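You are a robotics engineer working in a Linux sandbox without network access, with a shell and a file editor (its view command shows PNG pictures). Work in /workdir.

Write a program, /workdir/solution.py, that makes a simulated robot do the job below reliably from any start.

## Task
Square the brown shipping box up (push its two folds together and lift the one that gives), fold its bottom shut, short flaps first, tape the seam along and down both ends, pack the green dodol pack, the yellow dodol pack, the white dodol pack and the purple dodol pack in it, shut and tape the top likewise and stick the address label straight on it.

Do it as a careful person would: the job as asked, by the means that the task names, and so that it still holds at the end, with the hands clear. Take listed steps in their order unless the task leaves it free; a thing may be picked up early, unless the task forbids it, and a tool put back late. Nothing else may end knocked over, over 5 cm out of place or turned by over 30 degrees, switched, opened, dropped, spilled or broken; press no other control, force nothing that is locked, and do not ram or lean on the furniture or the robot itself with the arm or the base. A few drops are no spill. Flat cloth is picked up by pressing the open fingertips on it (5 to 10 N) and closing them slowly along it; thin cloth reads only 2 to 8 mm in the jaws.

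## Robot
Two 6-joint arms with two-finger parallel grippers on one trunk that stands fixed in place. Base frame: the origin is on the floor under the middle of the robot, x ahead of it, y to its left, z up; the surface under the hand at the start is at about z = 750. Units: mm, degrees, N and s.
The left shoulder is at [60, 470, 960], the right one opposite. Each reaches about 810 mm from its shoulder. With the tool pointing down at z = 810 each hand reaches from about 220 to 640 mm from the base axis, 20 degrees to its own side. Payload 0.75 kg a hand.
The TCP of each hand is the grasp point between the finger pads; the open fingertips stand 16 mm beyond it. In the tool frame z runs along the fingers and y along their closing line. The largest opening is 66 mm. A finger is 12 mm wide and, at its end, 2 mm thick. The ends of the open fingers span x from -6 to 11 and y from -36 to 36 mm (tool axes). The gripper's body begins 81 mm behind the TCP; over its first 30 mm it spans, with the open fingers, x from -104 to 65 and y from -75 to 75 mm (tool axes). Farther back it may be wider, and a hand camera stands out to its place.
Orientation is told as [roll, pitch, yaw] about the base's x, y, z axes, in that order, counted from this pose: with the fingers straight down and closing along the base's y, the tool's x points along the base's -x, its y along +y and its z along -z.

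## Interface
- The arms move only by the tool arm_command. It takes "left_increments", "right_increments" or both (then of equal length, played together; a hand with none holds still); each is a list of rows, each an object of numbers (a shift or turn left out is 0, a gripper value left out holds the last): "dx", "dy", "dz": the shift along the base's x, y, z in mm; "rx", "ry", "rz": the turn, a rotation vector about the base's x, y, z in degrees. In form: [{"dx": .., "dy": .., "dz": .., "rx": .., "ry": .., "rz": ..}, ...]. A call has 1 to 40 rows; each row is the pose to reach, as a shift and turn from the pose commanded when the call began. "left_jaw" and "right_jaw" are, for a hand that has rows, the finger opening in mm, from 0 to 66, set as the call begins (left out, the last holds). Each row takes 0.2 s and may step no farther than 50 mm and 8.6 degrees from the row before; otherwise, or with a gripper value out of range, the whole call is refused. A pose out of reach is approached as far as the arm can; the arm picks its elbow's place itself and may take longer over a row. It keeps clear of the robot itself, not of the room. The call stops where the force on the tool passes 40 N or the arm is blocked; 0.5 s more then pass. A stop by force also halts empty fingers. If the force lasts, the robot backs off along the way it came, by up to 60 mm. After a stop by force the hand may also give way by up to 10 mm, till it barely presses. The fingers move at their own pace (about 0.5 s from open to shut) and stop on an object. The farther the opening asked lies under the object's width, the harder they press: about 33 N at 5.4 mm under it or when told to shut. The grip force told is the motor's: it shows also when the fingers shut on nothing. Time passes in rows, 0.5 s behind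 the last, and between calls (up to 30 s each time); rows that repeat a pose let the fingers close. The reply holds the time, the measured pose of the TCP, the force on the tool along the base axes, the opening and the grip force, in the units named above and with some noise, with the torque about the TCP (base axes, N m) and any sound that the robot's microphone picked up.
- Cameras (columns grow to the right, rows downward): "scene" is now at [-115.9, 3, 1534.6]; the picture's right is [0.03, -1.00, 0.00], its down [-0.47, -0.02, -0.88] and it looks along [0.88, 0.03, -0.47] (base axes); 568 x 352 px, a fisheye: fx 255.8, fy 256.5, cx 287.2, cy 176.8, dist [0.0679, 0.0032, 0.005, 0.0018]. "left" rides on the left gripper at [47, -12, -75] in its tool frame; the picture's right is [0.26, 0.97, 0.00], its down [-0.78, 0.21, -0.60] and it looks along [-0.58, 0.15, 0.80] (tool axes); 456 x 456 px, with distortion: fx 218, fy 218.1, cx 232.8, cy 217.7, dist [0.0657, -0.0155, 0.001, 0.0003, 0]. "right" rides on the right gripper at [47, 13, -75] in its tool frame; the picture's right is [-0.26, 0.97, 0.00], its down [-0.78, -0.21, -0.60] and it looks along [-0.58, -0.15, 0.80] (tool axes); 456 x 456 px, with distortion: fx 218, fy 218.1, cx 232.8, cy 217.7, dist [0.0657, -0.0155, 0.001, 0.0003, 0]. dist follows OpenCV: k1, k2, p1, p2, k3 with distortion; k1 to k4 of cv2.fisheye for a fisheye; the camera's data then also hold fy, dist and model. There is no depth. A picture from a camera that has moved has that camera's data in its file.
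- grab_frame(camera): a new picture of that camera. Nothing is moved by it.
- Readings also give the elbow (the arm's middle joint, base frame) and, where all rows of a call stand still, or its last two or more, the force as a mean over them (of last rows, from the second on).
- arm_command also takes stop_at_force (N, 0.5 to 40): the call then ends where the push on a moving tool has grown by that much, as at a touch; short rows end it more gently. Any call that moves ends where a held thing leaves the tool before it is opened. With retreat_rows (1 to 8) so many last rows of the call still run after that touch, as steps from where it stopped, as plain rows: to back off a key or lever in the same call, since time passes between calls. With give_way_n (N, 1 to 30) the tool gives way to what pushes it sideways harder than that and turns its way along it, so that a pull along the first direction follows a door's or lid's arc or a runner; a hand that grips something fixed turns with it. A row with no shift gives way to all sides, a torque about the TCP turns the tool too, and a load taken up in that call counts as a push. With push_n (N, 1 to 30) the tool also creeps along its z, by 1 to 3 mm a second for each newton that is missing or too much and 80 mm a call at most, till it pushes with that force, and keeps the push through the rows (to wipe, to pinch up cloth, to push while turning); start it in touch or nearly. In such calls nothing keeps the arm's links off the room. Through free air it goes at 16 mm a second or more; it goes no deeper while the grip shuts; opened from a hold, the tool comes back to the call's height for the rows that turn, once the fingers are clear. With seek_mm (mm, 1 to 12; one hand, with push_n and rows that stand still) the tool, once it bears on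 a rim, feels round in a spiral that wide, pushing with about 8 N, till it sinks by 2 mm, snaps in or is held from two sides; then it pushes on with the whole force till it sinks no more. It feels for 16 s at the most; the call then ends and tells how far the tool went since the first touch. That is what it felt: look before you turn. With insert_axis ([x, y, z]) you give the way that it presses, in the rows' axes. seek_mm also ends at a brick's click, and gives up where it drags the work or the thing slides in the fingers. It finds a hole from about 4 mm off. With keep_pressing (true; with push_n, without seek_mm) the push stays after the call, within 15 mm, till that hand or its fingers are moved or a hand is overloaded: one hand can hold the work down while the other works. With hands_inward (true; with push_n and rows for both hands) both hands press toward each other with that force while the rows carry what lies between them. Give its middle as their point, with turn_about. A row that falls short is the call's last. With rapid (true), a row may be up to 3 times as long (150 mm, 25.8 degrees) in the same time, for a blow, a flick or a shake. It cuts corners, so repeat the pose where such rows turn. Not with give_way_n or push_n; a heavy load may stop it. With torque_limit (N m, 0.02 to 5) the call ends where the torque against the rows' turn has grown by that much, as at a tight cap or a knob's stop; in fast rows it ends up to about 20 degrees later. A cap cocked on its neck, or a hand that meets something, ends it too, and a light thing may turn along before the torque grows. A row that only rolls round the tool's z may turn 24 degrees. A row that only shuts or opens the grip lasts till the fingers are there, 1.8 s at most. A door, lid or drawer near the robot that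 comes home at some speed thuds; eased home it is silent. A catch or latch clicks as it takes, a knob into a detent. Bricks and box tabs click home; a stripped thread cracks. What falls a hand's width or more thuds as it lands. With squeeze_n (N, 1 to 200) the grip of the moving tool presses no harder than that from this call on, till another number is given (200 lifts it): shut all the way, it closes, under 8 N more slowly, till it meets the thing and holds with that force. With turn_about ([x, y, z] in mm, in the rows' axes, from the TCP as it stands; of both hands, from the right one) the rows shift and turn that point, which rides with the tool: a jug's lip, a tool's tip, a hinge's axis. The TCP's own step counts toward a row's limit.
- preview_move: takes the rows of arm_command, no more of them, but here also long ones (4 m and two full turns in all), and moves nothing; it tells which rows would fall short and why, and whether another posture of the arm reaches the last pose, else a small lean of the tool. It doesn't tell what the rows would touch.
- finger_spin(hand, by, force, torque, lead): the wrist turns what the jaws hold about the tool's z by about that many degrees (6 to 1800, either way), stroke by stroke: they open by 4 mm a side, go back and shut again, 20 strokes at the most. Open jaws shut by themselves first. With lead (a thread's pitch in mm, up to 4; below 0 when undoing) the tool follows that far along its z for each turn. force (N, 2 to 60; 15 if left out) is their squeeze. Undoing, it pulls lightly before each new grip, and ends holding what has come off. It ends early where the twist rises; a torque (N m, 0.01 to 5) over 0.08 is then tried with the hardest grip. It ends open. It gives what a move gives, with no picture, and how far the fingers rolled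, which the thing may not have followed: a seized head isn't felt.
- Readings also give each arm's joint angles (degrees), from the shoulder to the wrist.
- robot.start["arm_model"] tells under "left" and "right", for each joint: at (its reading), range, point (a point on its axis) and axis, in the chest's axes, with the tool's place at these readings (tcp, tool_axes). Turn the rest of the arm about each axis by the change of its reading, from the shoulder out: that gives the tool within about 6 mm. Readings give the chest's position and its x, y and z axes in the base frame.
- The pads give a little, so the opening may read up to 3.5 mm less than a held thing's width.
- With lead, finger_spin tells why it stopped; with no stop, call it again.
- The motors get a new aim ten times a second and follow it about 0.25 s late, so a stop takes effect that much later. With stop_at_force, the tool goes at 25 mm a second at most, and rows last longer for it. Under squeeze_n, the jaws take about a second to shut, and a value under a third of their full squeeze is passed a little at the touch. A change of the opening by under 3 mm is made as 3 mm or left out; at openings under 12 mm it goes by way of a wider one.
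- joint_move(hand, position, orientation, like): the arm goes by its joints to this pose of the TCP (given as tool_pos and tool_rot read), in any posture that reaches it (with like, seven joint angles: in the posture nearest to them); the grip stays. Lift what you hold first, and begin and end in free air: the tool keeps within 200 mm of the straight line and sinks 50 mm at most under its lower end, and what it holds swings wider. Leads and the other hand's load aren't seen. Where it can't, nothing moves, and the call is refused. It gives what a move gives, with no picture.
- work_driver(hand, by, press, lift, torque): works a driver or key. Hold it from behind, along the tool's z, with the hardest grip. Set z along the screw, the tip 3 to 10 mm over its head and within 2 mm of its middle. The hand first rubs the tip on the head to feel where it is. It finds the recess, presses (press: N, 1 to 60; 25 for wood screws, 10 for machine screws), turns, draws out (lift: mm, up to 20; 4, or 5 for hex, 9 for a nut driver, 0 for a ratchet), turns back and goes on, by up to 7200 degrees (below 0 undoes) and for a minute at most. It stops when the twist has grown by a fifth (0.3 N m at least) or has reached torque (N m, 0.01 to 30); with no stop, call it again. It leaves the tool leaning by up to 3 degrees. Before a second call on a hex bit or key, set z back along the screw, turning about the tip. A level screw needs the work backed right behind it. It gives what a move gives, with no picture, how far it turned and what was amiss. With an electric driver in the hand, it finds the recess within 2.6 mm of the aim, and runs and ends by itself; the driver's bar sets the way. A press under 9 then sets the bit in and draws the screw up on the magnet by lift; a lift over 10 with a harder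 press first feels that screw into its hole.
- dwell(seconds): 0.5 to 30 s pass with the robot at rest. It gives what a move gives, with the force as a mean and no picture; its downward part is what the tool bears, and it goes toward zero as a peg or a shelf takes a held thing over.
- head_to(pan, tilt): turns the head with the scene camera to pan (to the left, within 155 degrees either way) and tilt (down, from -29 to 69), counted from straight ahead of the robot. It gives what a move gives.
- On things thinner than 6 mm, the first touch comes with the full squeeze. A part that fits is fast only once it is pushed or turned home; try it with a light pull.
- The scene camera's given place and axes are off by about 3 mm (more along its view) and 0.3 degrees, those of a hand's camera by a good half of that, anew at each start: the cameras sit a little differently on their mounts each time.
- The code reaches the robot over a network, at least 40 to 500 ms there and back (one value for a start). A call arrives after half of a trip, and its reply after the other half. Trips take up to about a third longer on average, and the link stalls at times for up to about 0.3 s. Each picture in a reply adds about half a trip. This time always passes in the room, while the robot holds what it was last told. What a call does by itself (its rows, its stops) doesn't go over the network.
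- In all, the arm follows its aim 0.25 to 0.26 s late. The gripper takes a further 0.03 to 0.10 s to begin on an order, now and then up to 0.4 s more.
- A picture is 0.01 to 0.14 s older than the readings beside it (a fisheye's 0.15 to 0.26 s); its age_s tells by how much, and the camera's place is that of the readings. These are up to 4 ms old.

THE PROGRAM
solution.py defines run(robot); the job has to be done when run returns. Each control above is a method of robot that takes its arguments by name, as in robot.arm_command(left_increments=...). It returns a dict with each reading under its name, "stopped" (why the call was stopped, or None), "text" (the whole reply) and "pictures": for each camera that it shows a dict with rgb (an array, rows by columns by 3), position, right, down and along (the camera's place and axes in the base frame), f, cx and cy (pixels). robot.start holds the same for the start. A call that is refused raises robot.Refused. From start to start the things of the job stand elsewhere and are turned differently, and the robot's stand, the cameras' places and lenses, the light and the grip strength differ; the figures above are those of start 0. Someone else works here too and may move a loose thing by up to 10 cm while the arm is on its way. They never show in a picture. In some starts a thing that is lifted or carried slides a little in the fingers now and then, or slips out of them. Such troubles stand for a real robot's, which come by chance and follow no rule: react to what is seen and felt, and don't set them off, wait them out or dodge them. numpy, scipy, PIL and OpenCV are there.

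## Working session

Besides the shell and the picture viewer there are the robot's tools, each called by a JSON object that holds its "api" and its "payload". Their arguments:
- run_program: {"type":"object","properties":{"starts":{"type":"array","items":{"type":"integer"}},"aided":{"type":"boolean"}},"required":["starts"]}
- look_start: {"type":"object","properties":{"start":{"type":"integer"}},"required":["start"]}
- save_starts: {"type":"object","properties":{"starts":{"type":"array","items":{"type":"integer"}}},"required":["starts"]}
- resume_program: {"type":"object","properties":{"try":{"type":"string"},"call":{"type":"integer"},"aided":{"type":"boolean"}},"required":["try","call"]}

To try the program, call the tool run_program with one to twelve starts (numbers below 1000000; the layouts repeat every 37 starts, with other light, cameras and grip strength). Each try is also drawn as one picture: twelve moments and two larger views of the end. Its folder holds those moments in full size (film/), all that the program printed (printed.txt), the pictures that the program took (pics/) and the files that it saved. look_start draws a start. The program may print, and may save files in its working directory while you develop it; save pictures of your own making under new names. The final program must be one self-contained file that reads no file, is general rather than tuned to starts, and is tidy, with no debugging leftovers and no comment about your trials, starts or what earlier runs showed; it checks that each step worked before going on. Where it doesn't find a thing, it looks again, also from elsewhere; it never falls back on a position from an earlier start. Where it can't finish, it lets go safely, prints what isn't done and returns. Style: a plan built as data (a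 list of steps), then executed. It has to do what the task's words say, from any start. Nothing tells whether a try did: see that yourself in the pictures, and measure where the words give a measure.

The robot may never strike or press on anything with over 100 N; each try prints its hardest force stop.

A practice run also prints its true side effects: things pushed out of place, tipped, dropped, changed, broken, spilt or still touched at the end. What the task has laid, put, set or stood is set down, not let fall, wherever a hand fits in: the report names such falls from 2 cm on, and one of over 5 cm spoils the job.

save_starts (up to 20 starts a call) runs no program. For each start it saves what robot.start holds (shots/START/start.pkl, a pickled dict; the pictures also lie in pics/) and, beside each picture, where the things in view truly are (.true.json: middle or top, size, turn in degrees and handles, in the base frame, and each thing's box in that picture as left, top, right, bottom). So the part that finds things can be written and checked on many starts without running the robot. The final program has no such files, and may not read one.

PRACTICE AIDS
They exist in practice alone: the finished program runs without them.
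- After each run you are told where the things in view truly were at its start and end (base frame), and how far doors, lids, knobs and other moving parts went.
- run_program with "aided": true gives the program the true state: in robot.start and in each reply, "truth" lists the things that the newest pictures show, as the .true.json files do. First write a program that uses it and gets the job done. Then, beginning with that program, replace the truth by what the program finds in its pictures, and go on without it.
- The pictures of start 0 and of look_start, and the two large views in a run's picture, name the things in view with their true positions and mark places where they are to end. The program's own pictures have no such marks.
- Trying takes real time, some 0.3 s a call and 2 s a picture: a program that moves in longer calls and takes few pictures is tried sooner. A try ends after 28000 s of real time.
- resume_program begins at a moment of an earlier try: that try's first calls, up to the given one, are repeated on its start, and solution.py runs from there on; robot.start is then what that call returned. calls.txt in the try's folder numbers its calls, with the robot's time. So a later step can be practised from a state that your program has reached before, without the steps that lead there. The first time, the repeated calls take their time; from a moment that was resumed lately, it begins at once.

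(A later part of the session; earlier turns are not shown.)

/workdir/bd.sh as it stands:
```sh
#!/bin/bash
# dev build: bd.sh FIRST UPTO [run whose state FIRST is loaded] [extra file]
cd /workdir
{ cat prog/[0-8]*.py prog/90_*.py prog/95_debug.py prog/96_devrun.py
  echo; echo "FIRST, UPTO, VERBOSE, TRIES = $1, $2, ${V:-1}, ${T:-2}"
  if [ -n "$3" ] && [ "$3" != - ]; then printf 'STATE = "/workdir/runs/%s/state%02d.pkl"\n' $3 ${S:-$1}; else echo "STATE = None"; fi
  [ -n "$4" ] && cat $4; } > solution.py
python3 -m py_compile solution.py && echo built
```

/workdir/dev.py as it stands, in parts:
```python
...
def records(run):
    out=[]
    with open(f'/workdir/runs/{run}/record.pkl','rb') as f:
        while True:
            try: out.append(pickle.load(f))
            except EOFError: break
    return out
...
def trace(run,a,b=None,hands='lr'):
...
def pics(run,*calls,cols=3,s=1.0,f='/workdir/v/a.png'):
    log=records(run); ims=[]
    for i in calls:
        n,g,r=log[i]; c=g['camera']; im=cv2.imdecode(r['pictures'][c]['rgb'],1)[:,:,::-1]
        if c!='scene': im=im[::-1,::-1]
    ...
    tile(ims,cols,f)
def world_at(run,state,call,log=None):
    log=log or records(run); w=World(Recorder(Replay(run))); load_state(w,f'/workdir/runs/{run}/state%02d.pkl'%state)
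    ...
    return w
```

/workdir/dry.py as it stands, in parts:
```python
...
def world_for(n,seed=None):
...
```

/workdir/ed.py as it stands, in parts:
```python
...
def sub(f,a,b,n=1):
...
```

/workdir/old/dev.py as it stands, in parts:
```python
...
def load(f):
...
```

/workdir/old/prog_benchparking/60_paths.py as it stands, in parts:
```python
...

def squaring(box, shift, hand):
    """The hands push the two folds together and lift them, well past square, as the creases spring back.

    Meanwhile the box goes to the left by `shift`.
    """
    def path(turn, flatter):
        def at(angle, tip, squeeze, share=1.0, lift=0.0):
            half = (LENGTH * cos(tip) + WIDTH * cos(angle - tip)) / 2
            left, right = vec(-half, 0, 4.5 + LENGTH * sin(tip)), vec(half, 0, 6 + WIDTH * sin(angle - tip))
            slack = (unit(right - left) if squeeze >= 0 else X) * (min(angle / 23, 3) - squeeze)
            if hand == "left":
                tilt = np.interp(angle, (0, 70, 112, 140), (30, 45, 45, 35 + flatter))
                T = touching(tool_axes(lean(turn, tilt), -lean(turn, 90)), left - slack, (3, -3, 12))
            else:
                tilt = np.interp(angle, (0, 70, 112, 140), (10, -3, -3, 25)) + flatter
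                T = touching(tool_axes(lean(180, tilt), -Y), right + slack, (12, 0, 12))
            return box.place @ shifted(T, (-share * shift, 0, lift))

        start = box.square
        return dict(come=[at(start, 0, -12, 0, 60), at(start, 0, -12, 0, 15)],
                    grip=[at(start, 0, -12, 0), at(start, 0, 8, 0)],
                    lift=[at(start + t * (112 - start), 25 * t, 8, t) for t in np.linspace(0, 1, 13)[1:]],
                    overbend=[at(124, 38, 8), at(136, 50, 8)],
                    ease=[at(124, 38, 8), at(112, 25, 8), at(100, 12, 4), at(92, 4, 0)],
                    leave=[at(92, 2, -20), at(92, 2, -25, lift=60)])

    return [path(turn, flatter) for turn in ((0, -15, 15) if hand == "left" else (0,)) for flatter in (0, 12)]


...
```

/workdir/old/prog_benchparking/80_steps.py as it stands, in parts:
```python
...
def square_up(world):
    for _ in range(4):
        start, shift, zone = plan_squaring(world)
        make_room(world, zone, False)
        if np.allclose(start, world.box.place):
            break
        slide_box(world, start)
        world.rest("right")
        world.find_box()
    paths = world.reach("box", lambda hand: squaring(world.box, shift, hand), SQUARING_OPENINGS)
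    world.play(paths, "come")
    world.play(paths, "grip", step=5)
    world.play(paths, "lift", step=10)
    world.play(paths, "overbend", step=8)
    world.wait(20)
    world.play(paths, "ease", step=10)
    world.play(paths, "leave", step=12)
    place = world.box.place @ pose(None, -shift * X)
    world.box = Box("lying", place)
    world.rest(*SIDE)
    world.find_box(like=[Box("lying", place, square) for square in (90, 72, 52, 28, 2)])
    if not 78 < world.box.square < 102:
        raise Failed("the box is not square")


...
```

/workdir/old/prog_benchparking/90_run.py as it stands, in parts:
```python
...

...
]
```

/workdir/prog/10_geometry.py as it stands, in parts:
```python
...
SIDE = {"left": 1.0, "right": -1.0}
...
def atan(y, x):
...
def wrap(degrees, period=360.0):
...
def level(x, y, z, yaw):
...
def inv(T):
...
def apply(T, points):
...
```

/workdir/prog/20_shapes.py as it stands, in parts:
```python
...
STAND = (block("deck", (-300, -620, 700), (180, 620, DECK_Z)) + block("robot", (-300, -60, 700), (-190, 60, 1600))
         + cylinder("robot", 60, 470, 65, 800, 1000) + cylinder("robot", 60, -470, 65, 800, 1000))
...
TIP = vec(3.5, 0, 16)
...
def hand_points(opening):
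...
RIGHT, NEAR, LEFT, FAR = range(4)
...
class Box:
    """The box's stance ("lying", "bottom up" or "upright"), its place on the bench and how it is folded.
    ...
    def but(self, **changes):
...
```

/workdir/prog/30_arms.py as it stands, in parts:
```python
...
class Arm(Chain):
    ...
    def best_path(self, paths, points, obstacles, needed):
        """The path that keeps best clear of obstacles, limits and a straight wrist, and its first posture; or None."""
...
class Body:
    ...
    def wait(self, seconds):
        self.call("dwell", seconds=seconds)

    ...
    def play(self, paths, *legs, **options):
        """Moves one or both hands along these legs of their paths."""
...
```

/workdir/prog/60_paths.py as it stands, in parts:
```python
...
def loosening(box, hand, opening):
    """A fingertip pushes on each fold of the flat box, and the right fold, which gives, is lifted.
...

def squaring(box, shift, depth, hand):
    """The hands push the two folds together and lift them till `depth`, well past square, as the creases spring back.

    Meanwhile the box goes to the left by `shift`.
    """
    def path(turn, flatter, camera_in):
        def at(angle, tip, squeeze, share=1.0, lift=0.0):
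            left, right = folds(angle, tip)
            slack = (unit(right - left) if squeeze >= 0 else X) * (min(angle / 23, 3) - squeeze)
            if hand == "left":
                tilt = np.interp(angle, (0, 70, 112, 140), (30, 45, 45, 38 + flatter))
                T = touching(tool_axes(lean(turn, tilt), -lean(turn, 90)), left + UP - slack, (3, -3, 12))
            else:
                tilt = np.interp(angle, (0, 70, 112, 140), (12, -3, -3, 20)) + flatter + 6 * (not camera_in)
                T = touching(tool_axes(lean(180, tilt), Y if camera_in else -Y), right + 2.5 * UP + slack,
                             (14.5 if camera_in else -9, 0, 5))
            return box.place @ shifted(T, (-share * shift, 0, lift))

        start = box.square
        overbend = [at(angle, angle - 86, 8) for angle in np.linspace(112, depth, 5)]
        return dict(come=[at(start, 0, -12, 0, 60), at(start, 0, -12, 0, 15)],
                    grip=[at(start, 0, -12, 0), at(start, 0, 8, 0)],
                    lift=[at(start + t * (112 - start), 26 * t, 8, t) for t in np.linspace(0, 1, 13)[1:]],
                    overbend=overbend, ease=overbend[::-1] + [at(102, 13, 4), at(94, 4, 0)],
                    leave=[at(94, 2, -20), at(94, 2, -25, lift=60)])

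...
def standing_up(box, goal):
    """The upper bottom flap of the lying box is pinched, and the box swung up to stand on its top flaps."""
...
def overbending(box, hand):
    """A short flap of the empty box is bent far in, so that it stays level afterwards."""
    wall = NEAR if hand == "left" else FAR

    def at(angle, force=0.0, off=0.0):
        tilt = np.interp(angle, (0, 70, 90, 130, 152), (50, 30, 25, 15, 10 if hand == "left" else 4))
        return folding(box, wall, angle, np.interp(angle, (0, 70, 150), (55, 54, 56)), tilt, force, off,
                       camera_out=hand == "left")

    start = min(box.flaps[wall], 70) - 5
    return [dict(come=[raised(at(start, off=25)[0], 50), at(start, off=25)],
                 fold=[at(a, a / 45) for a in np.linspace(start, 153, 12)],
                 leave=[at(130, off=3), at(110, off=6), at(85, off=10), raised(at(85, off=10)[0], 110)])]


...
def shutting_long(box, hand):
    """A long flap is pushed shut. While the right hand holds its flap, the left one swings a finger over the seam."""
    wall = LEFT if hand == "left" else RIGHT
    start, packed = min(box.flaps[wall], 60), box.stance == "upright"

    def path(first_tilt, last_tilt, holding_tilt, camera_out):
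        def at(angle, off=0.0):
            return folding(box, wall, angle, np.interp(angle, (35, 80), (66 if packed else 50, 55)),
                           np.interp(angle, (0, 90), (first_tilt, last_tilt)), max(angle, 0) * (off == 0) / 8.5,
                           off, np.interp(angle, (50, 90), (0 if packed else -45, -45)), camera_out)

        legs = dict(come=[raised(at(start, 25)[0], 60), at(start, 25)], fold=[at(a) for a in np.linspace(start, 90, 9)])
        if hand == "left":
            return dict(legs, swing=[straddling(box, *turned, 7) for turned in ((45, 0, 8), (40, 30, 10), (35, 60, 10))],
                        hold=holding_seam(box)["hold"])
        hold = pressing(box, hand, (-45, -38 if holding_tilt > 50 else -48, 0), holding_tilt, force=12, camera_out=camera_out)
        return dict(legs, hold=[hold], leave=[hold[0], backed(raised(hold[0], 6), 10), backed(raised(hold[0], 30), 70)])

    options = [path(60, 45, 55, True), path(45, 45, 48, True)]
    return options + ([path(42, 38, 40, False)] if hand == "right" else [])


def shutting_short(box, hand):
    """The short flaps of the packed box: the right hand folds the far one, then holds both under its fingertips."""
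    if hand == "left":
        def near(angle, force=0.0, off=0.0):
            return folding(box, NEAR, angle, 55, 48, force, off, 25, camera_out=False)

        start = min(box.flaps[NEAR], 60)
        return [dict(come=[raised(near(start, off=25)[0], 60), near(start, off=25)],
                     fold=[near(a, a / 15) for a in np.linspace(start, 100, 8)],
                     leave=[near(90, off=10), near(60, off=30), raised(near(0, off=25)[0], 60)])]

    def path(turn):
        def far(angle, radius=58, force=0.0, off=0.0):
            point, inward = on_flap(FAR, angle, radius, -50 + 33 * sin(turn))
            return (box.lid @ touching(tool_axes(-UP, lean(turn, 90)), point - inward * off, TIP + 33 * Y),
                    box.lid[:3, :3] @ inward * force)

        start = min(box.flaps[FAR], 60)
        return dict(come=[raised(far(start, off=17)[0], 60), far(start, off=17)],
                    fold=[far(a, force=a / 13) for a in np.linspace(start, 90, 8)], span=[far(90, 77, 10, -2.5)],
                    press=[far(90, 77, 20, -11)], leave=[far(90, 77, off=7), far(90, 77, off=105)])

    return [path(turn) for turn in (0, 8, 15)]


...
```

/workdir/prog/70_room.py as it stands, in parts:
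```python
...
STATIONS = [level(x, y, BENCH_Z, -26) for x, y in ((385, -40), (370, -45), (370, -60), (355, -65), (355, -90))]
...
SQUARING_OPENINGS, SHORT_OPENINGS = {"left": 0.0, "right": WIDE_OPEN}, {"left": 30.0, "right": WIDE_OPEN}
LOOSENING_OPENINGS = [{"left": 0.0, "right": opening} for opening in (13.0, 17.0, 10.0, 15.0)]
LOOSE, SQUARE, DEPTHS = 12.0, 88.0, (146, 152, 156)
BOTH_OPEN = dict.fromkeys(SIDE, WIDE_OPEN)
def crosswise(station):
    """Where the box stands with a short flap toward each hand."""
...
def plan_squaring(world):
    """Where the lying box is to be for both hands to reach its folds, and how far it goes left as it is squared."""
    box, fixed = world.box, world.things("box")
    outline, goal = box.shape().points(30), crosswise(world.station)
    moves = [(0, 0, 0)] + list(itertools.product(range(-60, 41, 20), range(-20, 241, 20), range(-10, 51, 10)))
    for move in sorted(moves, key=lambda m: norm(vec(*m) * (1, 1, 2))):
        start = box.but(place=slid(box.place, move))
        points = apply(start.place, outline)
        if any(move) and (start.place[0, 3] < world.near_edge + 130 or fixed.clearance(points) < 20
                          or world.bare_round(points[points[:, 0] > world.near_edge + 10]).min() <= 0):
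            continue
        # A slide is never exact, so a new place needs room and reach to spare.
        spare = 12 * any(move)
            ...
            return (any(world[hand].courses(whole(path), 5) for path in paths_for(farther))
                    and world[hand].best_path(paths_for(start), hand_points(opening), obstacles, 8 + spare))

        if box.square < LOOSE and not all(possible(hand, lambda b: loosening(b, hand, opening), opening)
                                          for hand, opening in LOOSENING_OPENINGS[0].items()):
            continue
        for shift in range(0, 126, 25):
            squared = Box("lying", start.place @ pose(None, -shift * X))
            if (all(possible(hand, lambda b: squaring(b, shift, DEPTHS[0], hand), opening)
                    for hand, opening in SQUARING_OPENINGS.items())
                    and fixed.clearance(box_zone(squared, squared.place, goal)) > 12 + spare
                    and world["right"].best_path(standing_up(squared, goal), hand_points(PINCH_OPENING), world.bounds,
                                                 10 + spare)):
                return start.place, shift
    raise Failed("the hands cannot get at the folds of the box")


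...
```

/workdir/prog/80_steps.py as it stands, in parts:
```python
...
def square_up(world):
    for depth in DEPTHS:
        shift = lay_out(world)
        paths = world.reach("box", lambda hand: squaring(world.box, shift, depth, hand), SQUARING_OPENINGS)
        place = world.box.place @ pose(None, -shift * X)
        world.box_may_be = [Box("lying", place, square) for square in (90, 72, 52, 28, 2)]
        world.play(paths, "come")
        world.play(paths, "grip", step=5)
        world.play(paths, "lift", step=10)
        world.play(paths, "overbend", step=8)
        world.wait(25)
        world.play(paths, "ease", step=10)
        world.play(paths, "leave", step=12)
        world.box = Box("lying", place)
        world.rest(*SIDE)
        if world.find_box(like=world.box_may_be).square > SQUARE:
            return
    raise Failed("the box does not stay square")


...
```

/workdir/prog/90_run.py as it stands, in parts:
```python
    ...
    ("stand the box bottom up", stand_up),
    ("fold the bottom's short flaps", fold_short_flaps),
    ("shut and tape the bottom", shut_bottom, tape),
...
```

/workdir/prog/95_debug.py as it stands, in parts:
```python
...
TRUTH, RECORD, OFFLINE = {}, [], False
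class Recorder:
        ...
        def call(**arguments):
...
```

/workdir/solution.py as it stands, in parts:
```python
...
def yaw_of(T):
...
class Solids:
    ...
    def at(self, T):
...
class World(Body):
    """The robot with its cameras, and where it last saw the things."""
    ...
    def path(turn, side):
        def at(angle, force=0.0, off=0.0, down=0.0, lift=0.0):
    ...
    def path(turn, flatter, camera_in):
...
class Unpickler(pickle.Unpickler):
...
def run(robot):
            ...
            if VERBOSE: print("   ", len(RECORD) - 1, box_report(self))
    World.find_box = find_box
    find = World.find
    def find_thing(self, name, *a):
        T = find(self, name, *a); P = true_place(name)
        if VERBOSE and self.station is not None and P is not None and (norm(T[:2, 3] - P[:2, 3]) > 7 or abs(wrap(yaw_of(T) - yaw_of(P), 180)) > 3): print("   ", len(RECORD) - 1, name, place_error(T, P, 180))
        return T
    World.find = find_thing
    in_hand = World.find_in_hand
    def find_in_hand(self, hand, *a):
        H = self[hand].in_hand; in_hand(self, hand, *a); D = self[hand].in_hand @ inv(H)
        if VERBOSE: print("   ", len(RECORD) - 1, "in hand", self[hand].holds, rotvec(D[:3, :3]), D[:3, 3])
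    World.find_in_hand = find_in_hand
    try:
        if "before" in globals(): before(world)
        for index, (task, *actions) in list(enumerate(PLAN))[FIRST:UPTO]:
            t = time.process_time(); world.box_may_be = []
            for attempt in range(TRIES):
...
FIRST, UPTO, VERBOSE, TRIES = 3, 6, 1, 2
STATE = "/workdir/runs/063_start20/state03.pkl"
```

{"api": "resume_program", "payload": {"try": "063_start20", "call": 97, "aided": true}}

```text
start 20: the program ran to its end; ended at 572 s after 71 calls; force stops 0; side effects: order soursop is still touched; order ginger is still touched; order coconut is still touched; order yam is still touched; picture: runs/067_start20/film.png
truly, at the start (base frame, mm): brown shipping box middle [432.0, -9.0, 752.0], turned -85.0 degrees; green dodol pack middle [311.0, 299.0, 768.0], turned 112.0 degrees; brown shipping box inside top [390.0, -13.0, 833.0], turned -85.0 degrees; yellow dodol pack middle [347.0, 173.0, 768.0], turned 86.0 degrees; white dodol pack middle [416.0, 288.0, 768.0], turned -13.0 degrees; purple dodol pack middle [472.0, 182.0, 768.0], turned -49.0 degrees; address label middle [576.0, 194.0, 825.0], turned -87.0 degrees; brown shipping box left bottom flap middle [344.0, 14.0, 758.0], turned to 0.0 degrees (shut 90.0, open 0.0); brown shipping box front bottom flap middle [343.0, -16.0, 752.0], turned to 0.0 degrees (shut 90.0, open 0.0); brown shipping box left wall middle [429.0, 21.0, 758.0], turned to 2.0 degrees (shut 90.0, open 0.0); brown shipping box back bottom flap middle [356.0, -176.0, 761.0], turned to 0.0 degrees (shut 90.0, open 0.0); brown shipping box back wall middle [444.0, -169.0, 761.0], turned to 178.0 degrees (shut 90.0, open 0.0); brown shipping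 box left top flap middle [514.0, 27.0, 758.0], turned to 0.0 degrees (shut 90.0, open 0.0); brown shipping box front top flap middle [520.0, -2.0, 752.0], turned to 0.0 degrees (shut 90.0, open 0.0); brown shipping box back top flap middle [533.0, -162.0, 761.0], turned to 0.0 degrees (shut 90.0, open 0.0); label feeder middle [614.0, 195.0, 787.0], turned -87.0 degrees
truly, at the end (base frame, mm): brown shipping box middle [293.0, -72.0, 879.0], turned -90.0 degrees; green dodol pack middle [59.0, 78.0, 851.0], turned 90.0 degrees; brown shipping box inside top [375.0, -73.0, 921.0], turned -90.0 degrees; yellow dodol pack middle [-41.0, 78.0, 851.0], turned 90.0 degrees; white dodol pack middle [57.0, 208.0, 851.0], turned -90.0 degrees; purple dodol pack middle [-40.0, 208.0, 851.0], turned -90.0 degrees; address label middle [576.0, 194.0, 825.0], turned -87.0 degrees; brown shipping box back bottom flap middle [457.0, -73.0, 968.0], turned to 0.3 degrees (shut 90.0, open 0.0); brown shipping box front bottom flap middle [293.0, -72.0, 968.0], turned to 0.0 degrees (shut 90.0, open 0.0); brown shipping box right bottom flap middle [375.0, -144.0, 921.0], turned to 92.5 degrees (shut 90.0, open 0.0); brown shipping box left bottom flap middle [375.0, -2.0, 921.0], turned to 92.8 degrees (shut 90.0, open 0.0); brown shipping box right wall middle [375.0, -185.0, 879.0], turned to 89.7 degrees (shut 90.0, open 0.0); brown shipping box left wall middle [375.0, 39.0, 879.0], turned to 89.7 degrees (shut 90.0, open 0.0); brown shipping box back wall middle [457.0, -73.0, 879.0], turned to 90.3 degrees (shut 90.0, open 0.0); brown shipping box back top flap middle [457.0, -73.0, 790.0], turned to 0.4 degrees (shut 90.0, open 0.0); brown shipping box front top flap middle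 [293.0, -72.0, 790.0], turned to -0.0 degrees (shut 90.0, open 0.0)
truly, parts that move: brown shipping box left bottom flap turns from 90 (shut) to 0 (open) degrees: 0 at the start, 0 to 152.4 on the way, 92.8 at the end; brown shipping box front bottom flap turns from 90 (shut) to 0 (open) degrees: 0 at the start, 0 to 0 on the way, 0 at the end; brown shipping box left wall turns from 90 (shut) to 0 (open) degrees: 2 at the start, 2 to 135 on the way, 89.7 at the end; brown shipping box back bottom flap turns from 90 (shut) to 0 (open) degrees: 0 at the start, -2 to 1.1 on the way, 0.3 at the end; brown shipping box back wall turns from 90 (shut) to 0 (open) degrees: 178 at the start, 45 to 178 on the way, 90.3 at the end; brown shipping box left top flap turns from 90 (shut) to 0 (open) degrees: 0 at the start, 0 to 0 on the way, 0 at the end; brown shipping box front top flap turns from 90 (shut) to 0 (open) degrees: 0 at the start, 0 to 0.2 on the way, -0 at the end; brown shipping box back top flap turns from 90 (shut) to 0 (open) degrees: 0 at the start, 0 to 0.4 on the way, 0.4 at the end
    3 box l 439 -85 -86 sq 2 [0 0 0 0] TRUE sq 2 [0 0 0 0] err -3.7 1.3 -0.1 yaw -0.1 tilt 0
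    8 box l 434 15 -82 sq 2 [0 0 0 0]
    18 box l 434 15 -82 sq 2 [0 0 0 0] TRUE sq 2 [0 0 0 0] err -3.9 2.5 -0.2 yaw -0.2 tilt 0
    29 box l 433 18 -83 sq 19 [0 0 0 0]
    35 box l 432 18 -83 sq 19 [0 0 0 0] TRUE sq 18 [0 0 0 0] err -3.8 0.4 0.4 yaw -0.1 tilt 0
    45 box l 436 16 -82 sq 90 [0 0 0 0]
3 square the box up call 45 t 482 
    50 box l 436 16 -83 sq 91 [0 0 0 0] TRUE sq 91 [0 0 0 0] err -3.0 1.1 -0.2 yaw -0.2 tilt 0
    58 box b 374 -70 -90 sq 91 [0 0 2 1] TRUE sq 90 [0 0 0 0] err -2.7 -0.9 0.0 yaw -0.4 tilt 0
4 stand the box bottom up call 58 t 513 
    66 box b 375 -69 -90 sq 90 [1 1 0 0] TRUE sq 90 [0 0 0 0] err -3.7 0.2 0.0 yaw -0.2 tilt 0
    71 box b 374 -70 -90 sq 90 [-2 92  2 92] TRUE sq 90 [ 0 93  0 92] err -3.2 -0.7 -0.0 yaw -0.3 tilt 0
5 fold the bottom's short flaps call 71 t 572
```

```bash
cd /workdir
head -3 runs/067_start20/calls.txt; tail -2 runs/067_start20/calls.txt; wc -l runs/067_start20/calls.txt; python3 - <<'E'
from ed import *
sub('96','''    in_hand = World.find_in_hand
''','''    slide_ = slide
    def slide_noted(w, name, goal):
        if VERBOSE: print("    slide", name, "to %.0f %.0f %.0f" % (*goal[:2, 3], yaw_of(goal)))
        slide_(w, name, goal)
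    globals()["slide"] = slide_noted
    in_hand = World.find_in_hand
''')
E
cat > at.py <<'E'
#!/usr/bin/env python3
# at.py RUN STATE: the number in calls.txt at which that state was saved
import sys; sys.path.insert(0,'/workdir')
from dev import *
run,state=sys.argv[1],int(sys.argv[2])
with open(f'/workdir/runs/{run}/state%02d.pkl'%state,'rb') as f: calls=Unpickler(f).load()[0]
log=records(run); lines=[l.split() for l in open(f'/workdir/runs/{run}/calls.txt') if l[0].isdigit()]
print('resume',run,'call',int(lines[-1][0])-(len(log)-calls), lines[-1-(len(log)-calls)], log[calls-1][0])
E
sed -i 's|^python3 -m py_compile.*|python3 -m py_compile solution.py \&\& echo built; if [ -n "$3" ] \&\& [ "$3" != - ]; then python3 at.py $3 ${S:-$1}; fi|' bd.sh; ./bd.sh 3 6 063_start19
```

```text
1 1.7 s head_to
2 2.5 s joint_move
3 6.0 s arm_command
167 571.8 s arm_command
168 572.0 s grab_frame
168 runs/067_start20/calls.txt
built
resume 063_start19 call 109 ['109', '338.7', 's', 'arm_command'] arm_command
```

{"api": "resume_program", "payload": {"try": "063_start19", "call": 109, "aided": true}}

```text
start 19: the program ran to its end; ended at 741 s after 134 calls; force stops 0; side effects: order soursop is still touched; order ginger is still touched; order coconut is still touched; order yam is still touched; picture: runs/068_start19/film.png
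truly, at the start (base frame, mm): brown shipping box middle [448.0, -110.0, 752.0], turned -72.0 degrees; green dodol pack middle [579.0, 98.0, 768.0], turned -106.0 degrees; brown shipping box inside top [408.0, -123.0, 833.0], turned -72.0 degrees; yellow dodol pack middle [356.0, 136.0, 768.0], turned 172.0 degrees; white dodol pack middle [512.0, 193.0, 768.0], turned 3.0 degrees; purple dodol pack middle [493.0, 93.0, 768.0], turned -104.0 degrees; address label middle [669.0, 146.0, 825.0], turned -102.0 degrees; brown shipping box left bottom flap middle [358.0, -108.0, 758.0], turned to 0.0 degrees (shut 90.0, open 0.0); brown shipping box front bottom flap middle [363.0, -138.0, 752.0], turned to 0.0 degrees (shut 90.0, open 0.0); brown shipping box left wall middle [438.0, -81.0, 758.0], turned to 2.0 degrees (shut 90.0, open 0.0); brown shipping box back bottom flap middle [413.0, -290.0, 761.0], turned to 0.0 degrees (shut 90.0, open 0.0); brown shipping box back wall middle [498.0, -262.0, 761.0], turned to 178.0 degrees (shut 90.0, open 0.0); brown shipping box left top flap middle [519.0, -55.0, 758.0], turned to 0.0 degrees (shut 90.0, open 0.0); brown shipping box front top flap middle [532.0, -82.0, 752.0], turned to 0.0 degrees (shut 90.0, open 0.0); brown shipping box back top flap middle [582.0, -234.0, 761.0], turned to 0.0 degrees (shut 90.0, open 0.0)
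truly, at the end (base frame, mm): brown shipping box middle [285.0, -69.0, 875.0], turned -90.0 degrees; green dodol pack middle [-39.0, 213.0, 851.0], turned -90.0 degrees; brown shipping box inside top [365.0, -69.0, 919.0], turned -90.0 degrees; yellow dodol pack middle [56.0, 81.0, 851.0], turned 90.0 degrees; white dodol pack middle [-42.0, 84.0, 851.0], turned -90.0 degrees; purple dodol pack middle [57.0, 212.0, 851.0], turned -90.0 degrees; address label middle [669.0, 146.0, 825.0], turned -102.0 degrees; brown shipping box back bottom flap middle [446.0, -73.0, 968.0], turned to -0.5 degrees (shut 90.0, open 0.0); brown shipping box right bottom flap middle [366.0, -142.0, 921.0], turned to 90.9 degrees (shut 90.0, open 0.0); brown shipping box front bottom flap middle [283.0, -69.0, 964.0], turned to 0.2 degrees (shut 90.0, open 0.0); brown shipping box left bottom flap middle [365.0, 0.0, 920.0], turned to 91.6 degrees (shut 90.0, open 0.0); brown shipping box right wall middle [367.0, -183.0, 877.0], turned to 88.6 degrees (shut 90.0, open 0.0); brown shipping box left wall middle [367.0, 41.0, 877.0], turned to 88.6 degrees (shut 90.0, open 0.0); brown shipping box back wall middle [448.0, -73.0, 879.0], turned to 91.4 degrees (shut 90.0, open 0.0); brown shipping box back top flap middle [450.0, -73.0, 790.0], turned to 1.0 degrees (shut 90.0, open 0.0); brown shipping box front top flap middle [287.0, -69.0, 786.0], turned to 0.2 degrees (shut 90.0, open 0.0)
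truly, parts that move: brown shipping box left bottom flap turns from 90 (shut) to 0 (open) degrees: 0 at the start, 0 to 150.6 on the way, 91.6 at the end; brown shipping box front bottom flap turns from 90 (shut) to 0 (open) degrees: 0 at the start, -2.3 to 0.2 on the way, 0.2 at the end; brown shipping box left wall turns from 90 (shut) to 0 (open) degrees: 2 at the start, 2 to 135 on the way, 88.6 at the end; brown shipping box back bottom flap turns from 90 (shut) to 0 (open) degrees: 0 at the start, -2 to 1.1 on the way, -0.5 at the end; brown shipping box back wall turns from 90 (shut) to 0 (open) degrees: 178 at the start, 45 to 178 on the way, 91.4 at the end; brown shipping box left top flap turns from 90 (shut) to 0 (open) degrees: 0 at the start, 0 to 0.3 on the way, 0.3 at the end; brown shipping box front top flap turns from 90 (shut) to 0 (open) degrees: 0 at the start, 0 to 1 on the way, 0.2 at the end; brown shipping box back top flap turns from 90 (shut) to 0 (open) degrees: 0 at the start, 0 to 1.6 on the way, 1 at the end
    slide box to 456 -165 -52
    3 box l 478 -185 -71 sq 2 [0 0 0 0] TRUE sq 2 [0 0 0 0] err 0.3 5.2 -0.1 yaw 0.3 tilt 0
    8 box l 451 -170 -70 sq 2 [0 0 0 0]
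    slide box to 451 -150 -60
    11 box l 452 -169 -70 sq 2 [0 0 0 0] TRUE sq 2 [0 0 0 0] err 0.1 5.0 -0.1 yaw 0.1 tilt 0
    16 box l 448 -152 -70 sq 2 [0 0 0 0]
    slide box to 448 -132 -80
    19 box l 449 -151 -69 sq 2 [0 0 0 0] TRUE sq 2 [0 0 0 0] err -0.4 4.6 -0.1 yaw 0.0 tilt 0
    24 box l 454 -132 -77 sq 2 [0 0 0 0]
    slide box to 434 -132 -77
    27 box l 455 -131 -77 sq 2 [0 0 0 0] TRUE sq 2 [0 0 0 0] err -1.2 4.6 -0.1 yaw 0.1 tilt 0
    32 box l 433 -127 -76 sq 2 [0 0 0 0]
FAILED 32 the box does not stay where it is put ['loosen', 'lay_out'] 
    box l 433 -127 -76 sq 2 [0 0 0 0]
    38 box l 433 -127 -76 sq 2 [0 0 0 0]
    48 box l 433 -128 -76 sq 2 [0 0 0 0] TRUE sq 2 [0 0 0 0] err -1.2 3.1 -0.2 yaw -0.3 tilt 0
    59 box l 428 -123 -76 sq 20 [0 0 0 0]
    65 box l 431 -125 -75 sq 19 [0 0 0 0] TRUE sq 19 [0 0 0 0] err 1.1 2.4 -0.1 yaw -0.0 tilt 0
    76 box l 441 -123 -74 sq 89 [0 0 0 0]
3 square the box up call 76 t 580 
    81 box l 441 -122 -74 sq 89 [0 0 0 0] TRUE sq 89 [0 0 0 0] err -1.2 3.0 0.0 yaw -0.3 tilt 0
    89 box b 373 -76 -90 sq 91 [ 0 -1  0  1] TRUE sq 89 [0 0 0 0] err -0.7 0.3 0.0 yaw 0.1 tilt 0
4 stand the box bottom up call 89 t 611 
    97 box b 376 -77 -90 sq 92 [ 2 -1 -1 -1] TRUE sq 89 [0 0 0 0] err -0.1 2.7 -0.0 yaw 0.3 tilt 0
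FAILED 99 the short flaps do not go down ['fold_short_flaps', 'expect'] 
    box b 376 -77 -90 sq 92 [ 2 -1 -1 -1] TRUE sq 89 [  0 103   0 153] err -0.2 3.0 -0.2 yaw -0.9 tilt 0
    109 box b 372 -123 -87 sq 92 [-1  4  1  7] TRUE sq 88 [ 0 55  0 86] err -0.9 2.4 -0.0 yaw -0.5 tilt 0
    113 box b 373 -123 -88 sq 91 [ 1 12  0  9] TRUE sq 88 [ 0 55  0 86] err -0.7 3.4 -0.0 yaw -1.6 tilt 0
    123 box b 366 -70 -90 sq 93 [-5 18  2 18]
    129 box b 366 -70 -90 sq 92 [-1 22  2 23] TRUE sq 88 [ 0 55  0 86] err -1.2 0.7 2.0 yaw 0.5 tilt 1
    134 box b 370 -69 -92 sq 90 [-4 92  3 92] TRUE sq 89 [ 0 92  0 91] err -1.7 3.3 2.0 yaw -1.9 tilt 1
5 fold the bottom's short flaps call 134 t 741
```

```bash
cd /workdir; python3 -c "
from dev import *
trace('068_start19',95,110); pics('068_start19',95,96,97,100,101,102)"
```

```text
95 pic left
96 pic right
97 pic scene
98 arm_c t634 l [367  79 977] F[2 0 4] j65.5 | r [ 369 -243  984] F[ 2 -1  5] j66.0
99 arm_c t639 l [388  -4 931] F[-8  6 20] j65.6 | r [ 379 -167  896] F[-8 -4  1] j66.0
100 pic scene
101 pic left
102 pic right
103 joint t641 l [387  -5 932] F[-8 12  1] j65.5 | r [ 380 -167  896] F[-7 -4  0] j66.0
104 joint t642 l [387  -5 933] F[-9 13  0] j65.5 | r [ 380 -166  896] F[-4 -2  2] j66.0
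105 arm_c t650 l [ 380  491 1166] F[10  0  6] j65.5 | r [ 381 -166  896] F[-2 -2  2] j66.0
106 arm_c t652 l [ 358  532 1171] F[9 1 5] j65.5 | r [ 381 -166  896] F[-3 -3  2] j66.0
107 arm_c t660 l [ 356  533 1170] F[6 0 4] j65.5 | r [ 386 -486 1167] F[10  1  7] j66.0
108 arm_c t662 l [ 356  533 1170] F[6 0 3] j65.5 | r [ 362 -523 1174] F[ 9 -1  7] j66.0
109 pic scene
```

View /workdir/v/a.png

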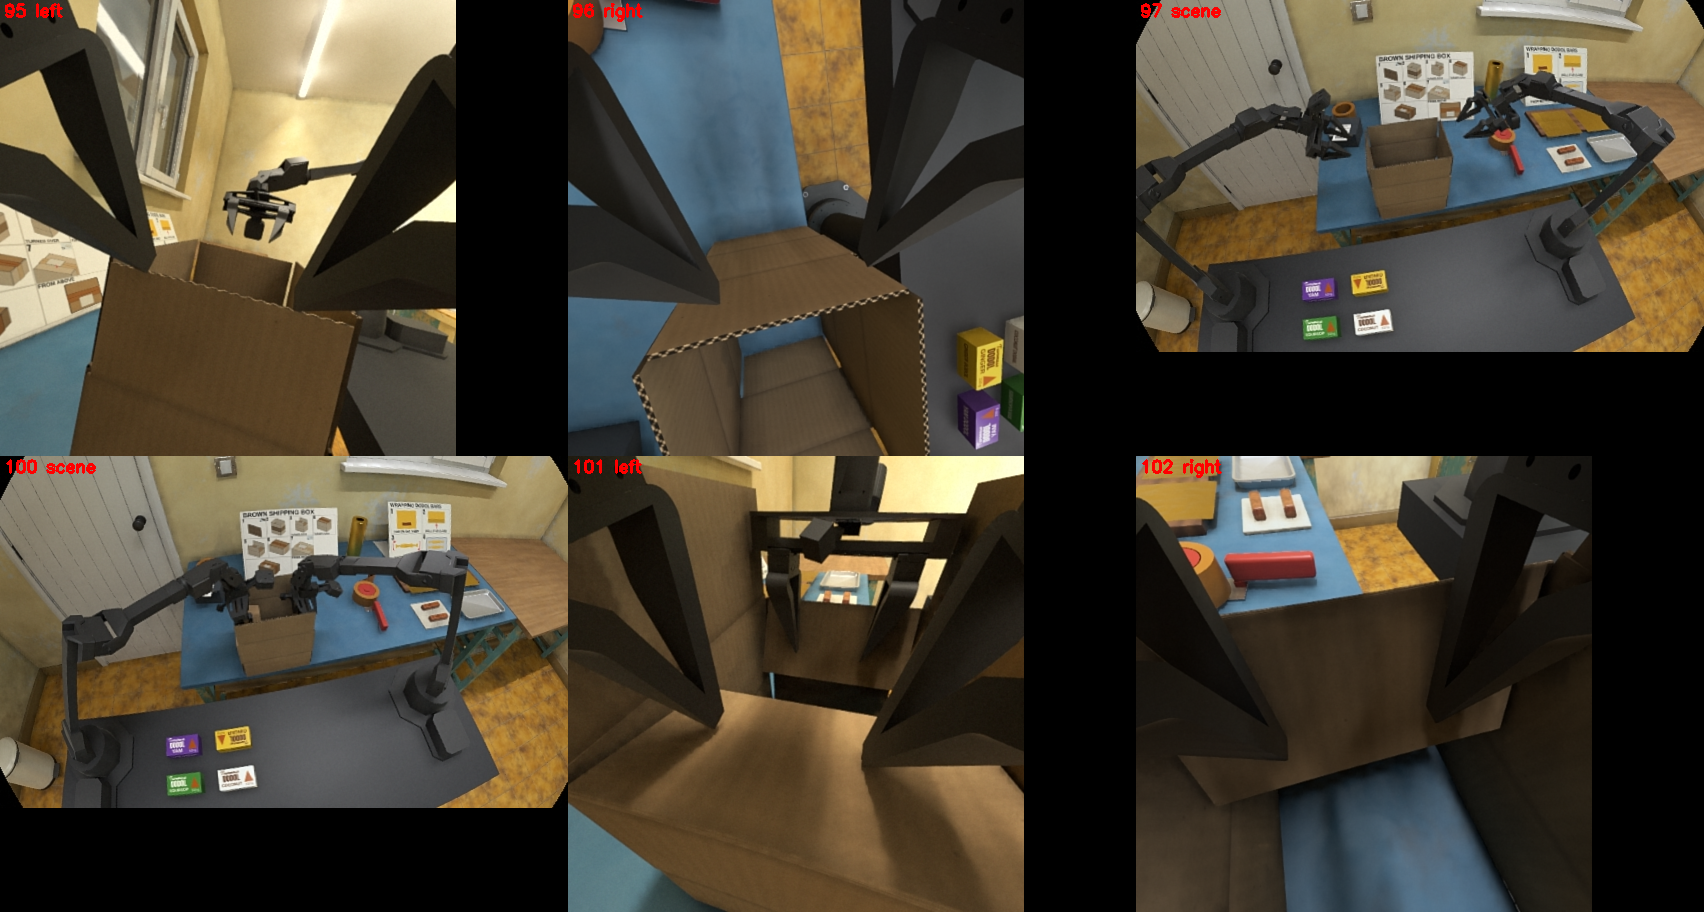

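```bash
cd /workdir; cat > exp/k2.py <<'E'
import sys; sys.path.insert(0,'/workdir')
from dev import *
def show(run,state,calls,pic):
    log=records(run); TRUTH.clear()
    for c in calls:
        w=world_at(run,state,c,log); B=w.box.lid
        print(run,c,*['%s tip %s rail %s yaw %.1f'%(h[0],apply(inv(B)@w[h].T,TIP),apply(inv(B)@w[h].T,[(-7,75,-75),(-7,-75,-75)])[:,1:].ravel(),wrap(atan(*(inv(B)@w[h].T)[1::-1,1])-90,180)) for h in SIDE])
show('068_start19',85,(97,98,99),100)
show('068_start19',6,(129,130,131),0)
show('067_start20',6,(66,67,68),0)
show('063_start19',85,(154,155,156),0)
E
python3 exp/k2.py; grep FAILED runs/063_start19/printed.txt | cut -c1-100
```

```text
068_start19 97 l tip [-149.5   -3.4   89.7] rail [ 72.3 156.2 -77.6 156.8] yaw -0.4 r tip [148.4  -3.6  95.6] rail [ 71.  145.6 -79.  145.8] yaw -0.4
068_start19 98 l tip [-147.6    0.2   44.8] rail [ 75.5 111.2 -74.5 111.5] yaw -0.1 r tip [150.7  -2.   44.9] rail [ 72.7  95.3 -77.3  95.2] yaw -0.2
068_start19 99 l tip [-68.1   9.2 -12.2] rail [ 78.6  83.1 -71.2  73.9] yaw -0.2 r tip [ 79.3   6.3 -51.8] rail [ 80.3  38.7 -69.7  37.6] yaw -0.8
068_start19 129 l tip [-127.3  -10.1  100.1] rail [ 62.9 170.8 -87.  171.3] yaw 2.2 r tip [131.1   0.4 103.4] rail [ 78.8 158.6 -71.1 159.3] yaw 2.5
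068_start19 130 l tip [-122.6   -8.1   55. ] rail [ 64.4 126.8 -85.5 126.3] yaw 2.2 r tip [125.6  -0.4  55.4] rail [ 77.3 112.8 -72.6 112.1] yaw 2.4
068_start19 131 l tip [-73.7  -2.1 -47. ] rail [ 71.6  45.1 -78.2  43.6] yaw 2.6 r tip [ 79.7   3.2 -52.5] rail [ 78.3  37.6 -71.6  37.3] yaw 1.2
067_start20 66 l tip [-146.7   -0.5   91. ] rail [ 74.8 157.  -75.1 158.1] yaw 0.2 r tip [147.7   0.6  95.7] rail [ 74.7 146.2 -75.3 145.8] yaw -0.6
067_start20 67 l tip [-147.    -0.2   45.5] rail [ 75.1 112.1 -74.9 112.6] yaw -0.1 r tip [148.1   1.7  44. ] rail [ 76.5  95.  -73.5  94.5] yaw -0.0
067_start20 68 l tip [-79.4   5.4 -52.3] rail [ 80.4  39.1 -69.6  39.1] yaw 0.1 r tip [ 77.5   4.2 -51.2] rail [ 78.8  39.  -71.2  38.6] yaw -0.4
063_start19 154 l tip [-148.6   -3.2   90.3] rail [ 73.  156.2 -77.  157.8] yaw -0.4 r tip [147.2  -3.3  95.2] rail [ 70.8 145.5 -79.2 145.1] yaw -0.6
063_start19 155 l tip [-149.1   -1.7   45.4] rail [ 73.2 111.9 -76.8 112. ] yaw 0.1 r tip [149.    0.2  45.2] rail [ 75.5  96.4 -74.5  95.7] yaw 0.4
063_start19 156 l tip [-63.2   2.6  -5.7] rail [ 75.   86.5 -74.9  83. ] yaw 1.7 r tip [62.4 11.1 -8.2] rail [ 78.8  86.1 -70.5  73. ] yaw 1.8
FAILED 156 the short flaps do not go down ['fold_short_flaps', 'expect'] 
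FAILED 168 cannot find the box ['take_stock', 'find_box', 'find_box', 'seek'] 
```

```bash
cd /workdir
python3 - <<'E'
from ed import *
sub('70','range(-20, 241, 20), range(-10, 51, 10)))','range(-20, 301, 20), [0]))')
sub('70','LOOSE, SQUARE, DEPTHS = 12.0, 88.0, (146, 152, 156)','LOOSE, SQUARE = 12.0, 86.5')
sub('70','squaring(b, shift, DEPTHS[0], hand)','squaring(b, shift, hand)')
sub('60','def squaring(box, shift, depth, hand):','def squaring(box, shift, hand):')
sub('60','lift them till `depth`, well past square','lift them, well past square')
sub('60','np.linspace(112, depth, 5)','np.linspace(112, 142, 5)')
sub('80','for depth in DEPTHS:','for seconds in (30, 60, 90):')
sub('80','squaring(world.box, shift, depth, hand)','squaring(world.box, shift, hand)')
sub('80','''        world.wait(25)
        world.play(paths, "ease"''','''        world.wait(seconds)
        world.play(paths, "ease"''')
sub('30','''        self.call("dwell", seconds=seconds)''','''        for left in np.arange(seconds, 0, -30.0):
            self.call("dwell", seconds=min(left, 30))''')
sub('90','''    ("fold the bottom's short flaps"''','''    ("open the bottom wide", open_wide),
    ("fold the bottom's short flaps"''')
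sub('60','start = min(box.flaps[wall], 70) - 5','start = min(box.flaps[wall], 0) - 5')
sub('60','start, packed = min(box.flaps[wall], 60),','start, packed = min(box.flaps[wall], 0),')
sub('60','start = min(box.flaps[NEAR], 60)','start = min(box.flaps[NEAR], 0)')
sub('60','start = min(box.flaps[FAR], 60)','start = min(box.flaps[FAR], 0)')
E
time python3 dry.py -8 all > v/dry.txt; sed 's/l:[a-z]>[-0-9,]* //g; s/r:[a-z]>[-0-9,]* /R /g' v/dry.txt
```

```text
0 st 385,-40 slide box 422,-262,-73>422,-182,-73 sq 414,-158,-73 t640 cpu5
1 st 385,-40 slide box 435,-176,-102>435,-116,-102 sq 435,-116,-102 t635 cpu4
2 st 370,-45 FAILED square the box up: the hands cannot get at the folds of the box t125 cpu9
3 st 385,-40 slide box 490,-177,-90>450,-117,-90 sq 450,-117,-90 t651 cpu6
4 st 385,-40 slide box 490,-177,-90>450,-177,-90 sq 450,-177,-90 t636 cpu5
5 st 385,-40 FAILED square the box up: the hands cannot get at the folds of the box t120 cpu6
6 st 385,-40 FAILED square the box up: the hands cannot get at the folds of the box t124 cpu1
7 st 385,-40 slide box 430,-160,-77>470,-40,-77 sq 470,-40,-77 t649 cpu5
8 st 385,-40 slide box 504,-154,-67>444,-74,-67 sq 425,-28,-67 t669 cpu6
9 st 385,-40 FAILED square the box up: the hands cannot get at the folds of the box t129 cpu4
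10 st 385,-40 R slide box 498,-247,-107>438,-107,-107 sq 438,-107,-107 t653 cpu5
11 st 385,-40 slide box 490,-277,-90>450,-237,-90 sq 450,-212,-90 t646 cpu4
12 st 385,-40 FAILED square the box up: the hands cannot get at the folds of the box t126 cpu7
13 st 385,-40 sq 478,-184,-58 t603 cpu3
14 st 385,-40 FAILED square the box up: the hands cannot get at the folds of the box t135 cpu2
15 st 385,-40 slide box 496,-171,-82>456,-111,-82 sq 456,-111,-82 t638 cpu5
16 st 385,-40 slide box 483,-157,-95>443,-117,-95 sq 443,-117,-95 t638 cpu5
17 st 385,-40 FAILED square the box up: the hands cannot get at the folds of the box t120 cpu6
18 st 385,-40 FAILED square the box up: the hands cannot get at the folds of the box t122 cpu1
19 st 385,-40 slide green 579,98,-106>529,121,-106 slide box 473,-186,-72>473,-126,-72 sq 457,-78,-72 t672 cpu6
20 st 385,-40 FAILED square the box up: the hands cannot get at the folds of the box t116 cpu12
21 st 385,-40 slide box 448,-51,-81>428,-11,-81 sq 428,-11,-81 t641 cpu5
22 st 385,-40 FAILED square the box up: the hands cannot get at the folds of the box t116 cpu10
23 st 370,-45 FAILED square the box up: the hands cannot get at the folds of the box t140 cpu1
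24 st 385,-40 R FAILED square the box up: the hands cannot get at the folds of the box t129 cpu1
25 st 385,-40 slide box 398,-258,-81>438,-158,-81 sq 438,-158,-81 t664 cpu5
26 st 385,-40 FAILED square the box up: the hands cannot get at the folds of the box t124 cpu9
27 st 385,-40 FAILED square the box up: the hands cannot get at the folds of the box t120 cpu2
28 st 385,-40 slide box 517,-208,-91>457,-108,-91 sq 457,-108,-91 t648 cpu5
29 st 385,-40 sq 490,-77,-90 t621 cpu3
30 st 385,-40 slide box 450,-219,-65>450,-99,-65 sq 408,-8,-65 t653 cpu6
31 st 385,-40 FAILED square the box up: the hands cannot get at the folds of the box t120 cpu1
32 st 385,-40 FAILED square the box up: the hands cannot get at the folds of the box t114 cpu6
33 st 385,-40 FAILED square the box up: the hands cannot get at the folds of the box t117 cpu2
34 st 385,-40 slide box 447,-222,-76>467,-82,-76 sq 467,-82,-76 t650 cpu7
35 st 385,-40 slide box 453,-133,-81>453,-53,-81 sq 453,-53,-81 t645 cpu6
36 st 355,-65 FAILED square the box up: the hands cannot get at the folds of the box t130 cpu1
real	2m56.685s
user	2m55.137s
sys	0m0.306s
```

```bash
cd /workdir; cat > exp/m1.py <<'E'
import sys; sys.path.insert(0,'/workdir')
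from dev import *
from dry import world_for
w=world_for(20); st=STATIONS[0]; goal=crosswise(st)
ys=range(40,-301,-40)
for yaw in map(int,sys.argv[1:]):
    print('yaw',yaw,' '.join('%5d'%y for y in ys))
    for x in range(500,359,-30):
        row=[]
        for y in ys:
            b=Box('lying',level(x,y,750,yaw),2.0); s=''
            for h,o in LOOSENING_OPENINGS[0].items():
                s+='.' if w[h].best_path(loosening(b,h,o),hand_points(o),STAND,10) else h[0]
            b=b.but(square=20)
            for h,o in SQUARING_OPENINGS.items():
                s+='.' if w[h].best_path(squaring(b,0,h),hand_points(o),STAND,10) else h[0].upper()
            s+='.' if w['right'].best_path(standing_up(b.but(square=90),goal),hand_points(40),w.bounds,10) else 'S'
            row.append(s)
        print('%7d'%x,*row)
E
python3 exp/m1.py -70 -90 -105 -120
```

```text
yaw -70    40     0   -40   -80  -120  -160  -200  -240  -280
    500 ...R. ...R. ...RS ....S ....S ....S ..... ..L.. ..L..
    470 ...R. ..... ..... ....S ....S ....S ..... ..L.. ..L..
    440 ..... ..... ..... ..... ....S ....S ....S ..... ..L..
    410 ..... ..... ..... ..... ..... ....S ....S ....S ..L.S
    380 ....S ....S ....S ....S ..... ....S ....S ....S ....S
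yaw -90    40     0   -40   -80  -120  -160  -200  -240  -280
    500 ..... ..... ..... ..... ..... ..... ..L.. ..L.. l.L..
    470 ..... ..... ..... ..... ..... ..... ..... ..L.. ..L..
    440 ..... ..... ..... ..... ..... ..... ..... ..L.. ..L..
    410 ..... ..... ..... ..... ..... ..... ..... ..... ..L.S
    380 ....S ....S ....S ....S ....S ....S ....S ....S ..L.S
yaw -105    40     0   -40   -80  -120  -160  -200  -240  -280
    500 ..... ..... ..... ..... ..... l.L.. l.L.. l.L.. l.L..
    470 ..... ..... ..... ..... ..... ..... l.L.. l.L.. l.L..
    440 ..... ..... ..... ..... ..... ..... ..L.. l.L.. l.L..
    410 ..... ..... ..... ..... ..... ..... ..... ..L.. l.L..
    380 ....S ....S ....S ....S ....S ....S ....S ..L.S ..L.S
yaw -120    40     0   -40   -80  -120  -160  -200  -240  -280
    500 ..L.. l.L.. l.L.. l.L.. l.L.. l.L.. l.L.. l.L.. l.L..
    470 ..... ..... ..L.. l.L.. l.L.. l.L.. l.L.. l.L.. l.L..
    440 ..... ..... ..... ..... l.L.. l.L.. l.L.. l.L.. l.L..
    410 ..... ..... ..... ..... ..... l.L.. l.L.. l.L.. l.L..
    380 ....S ....S ....S ....S ....S ....S l.L.S l.L.S l.L.S
```

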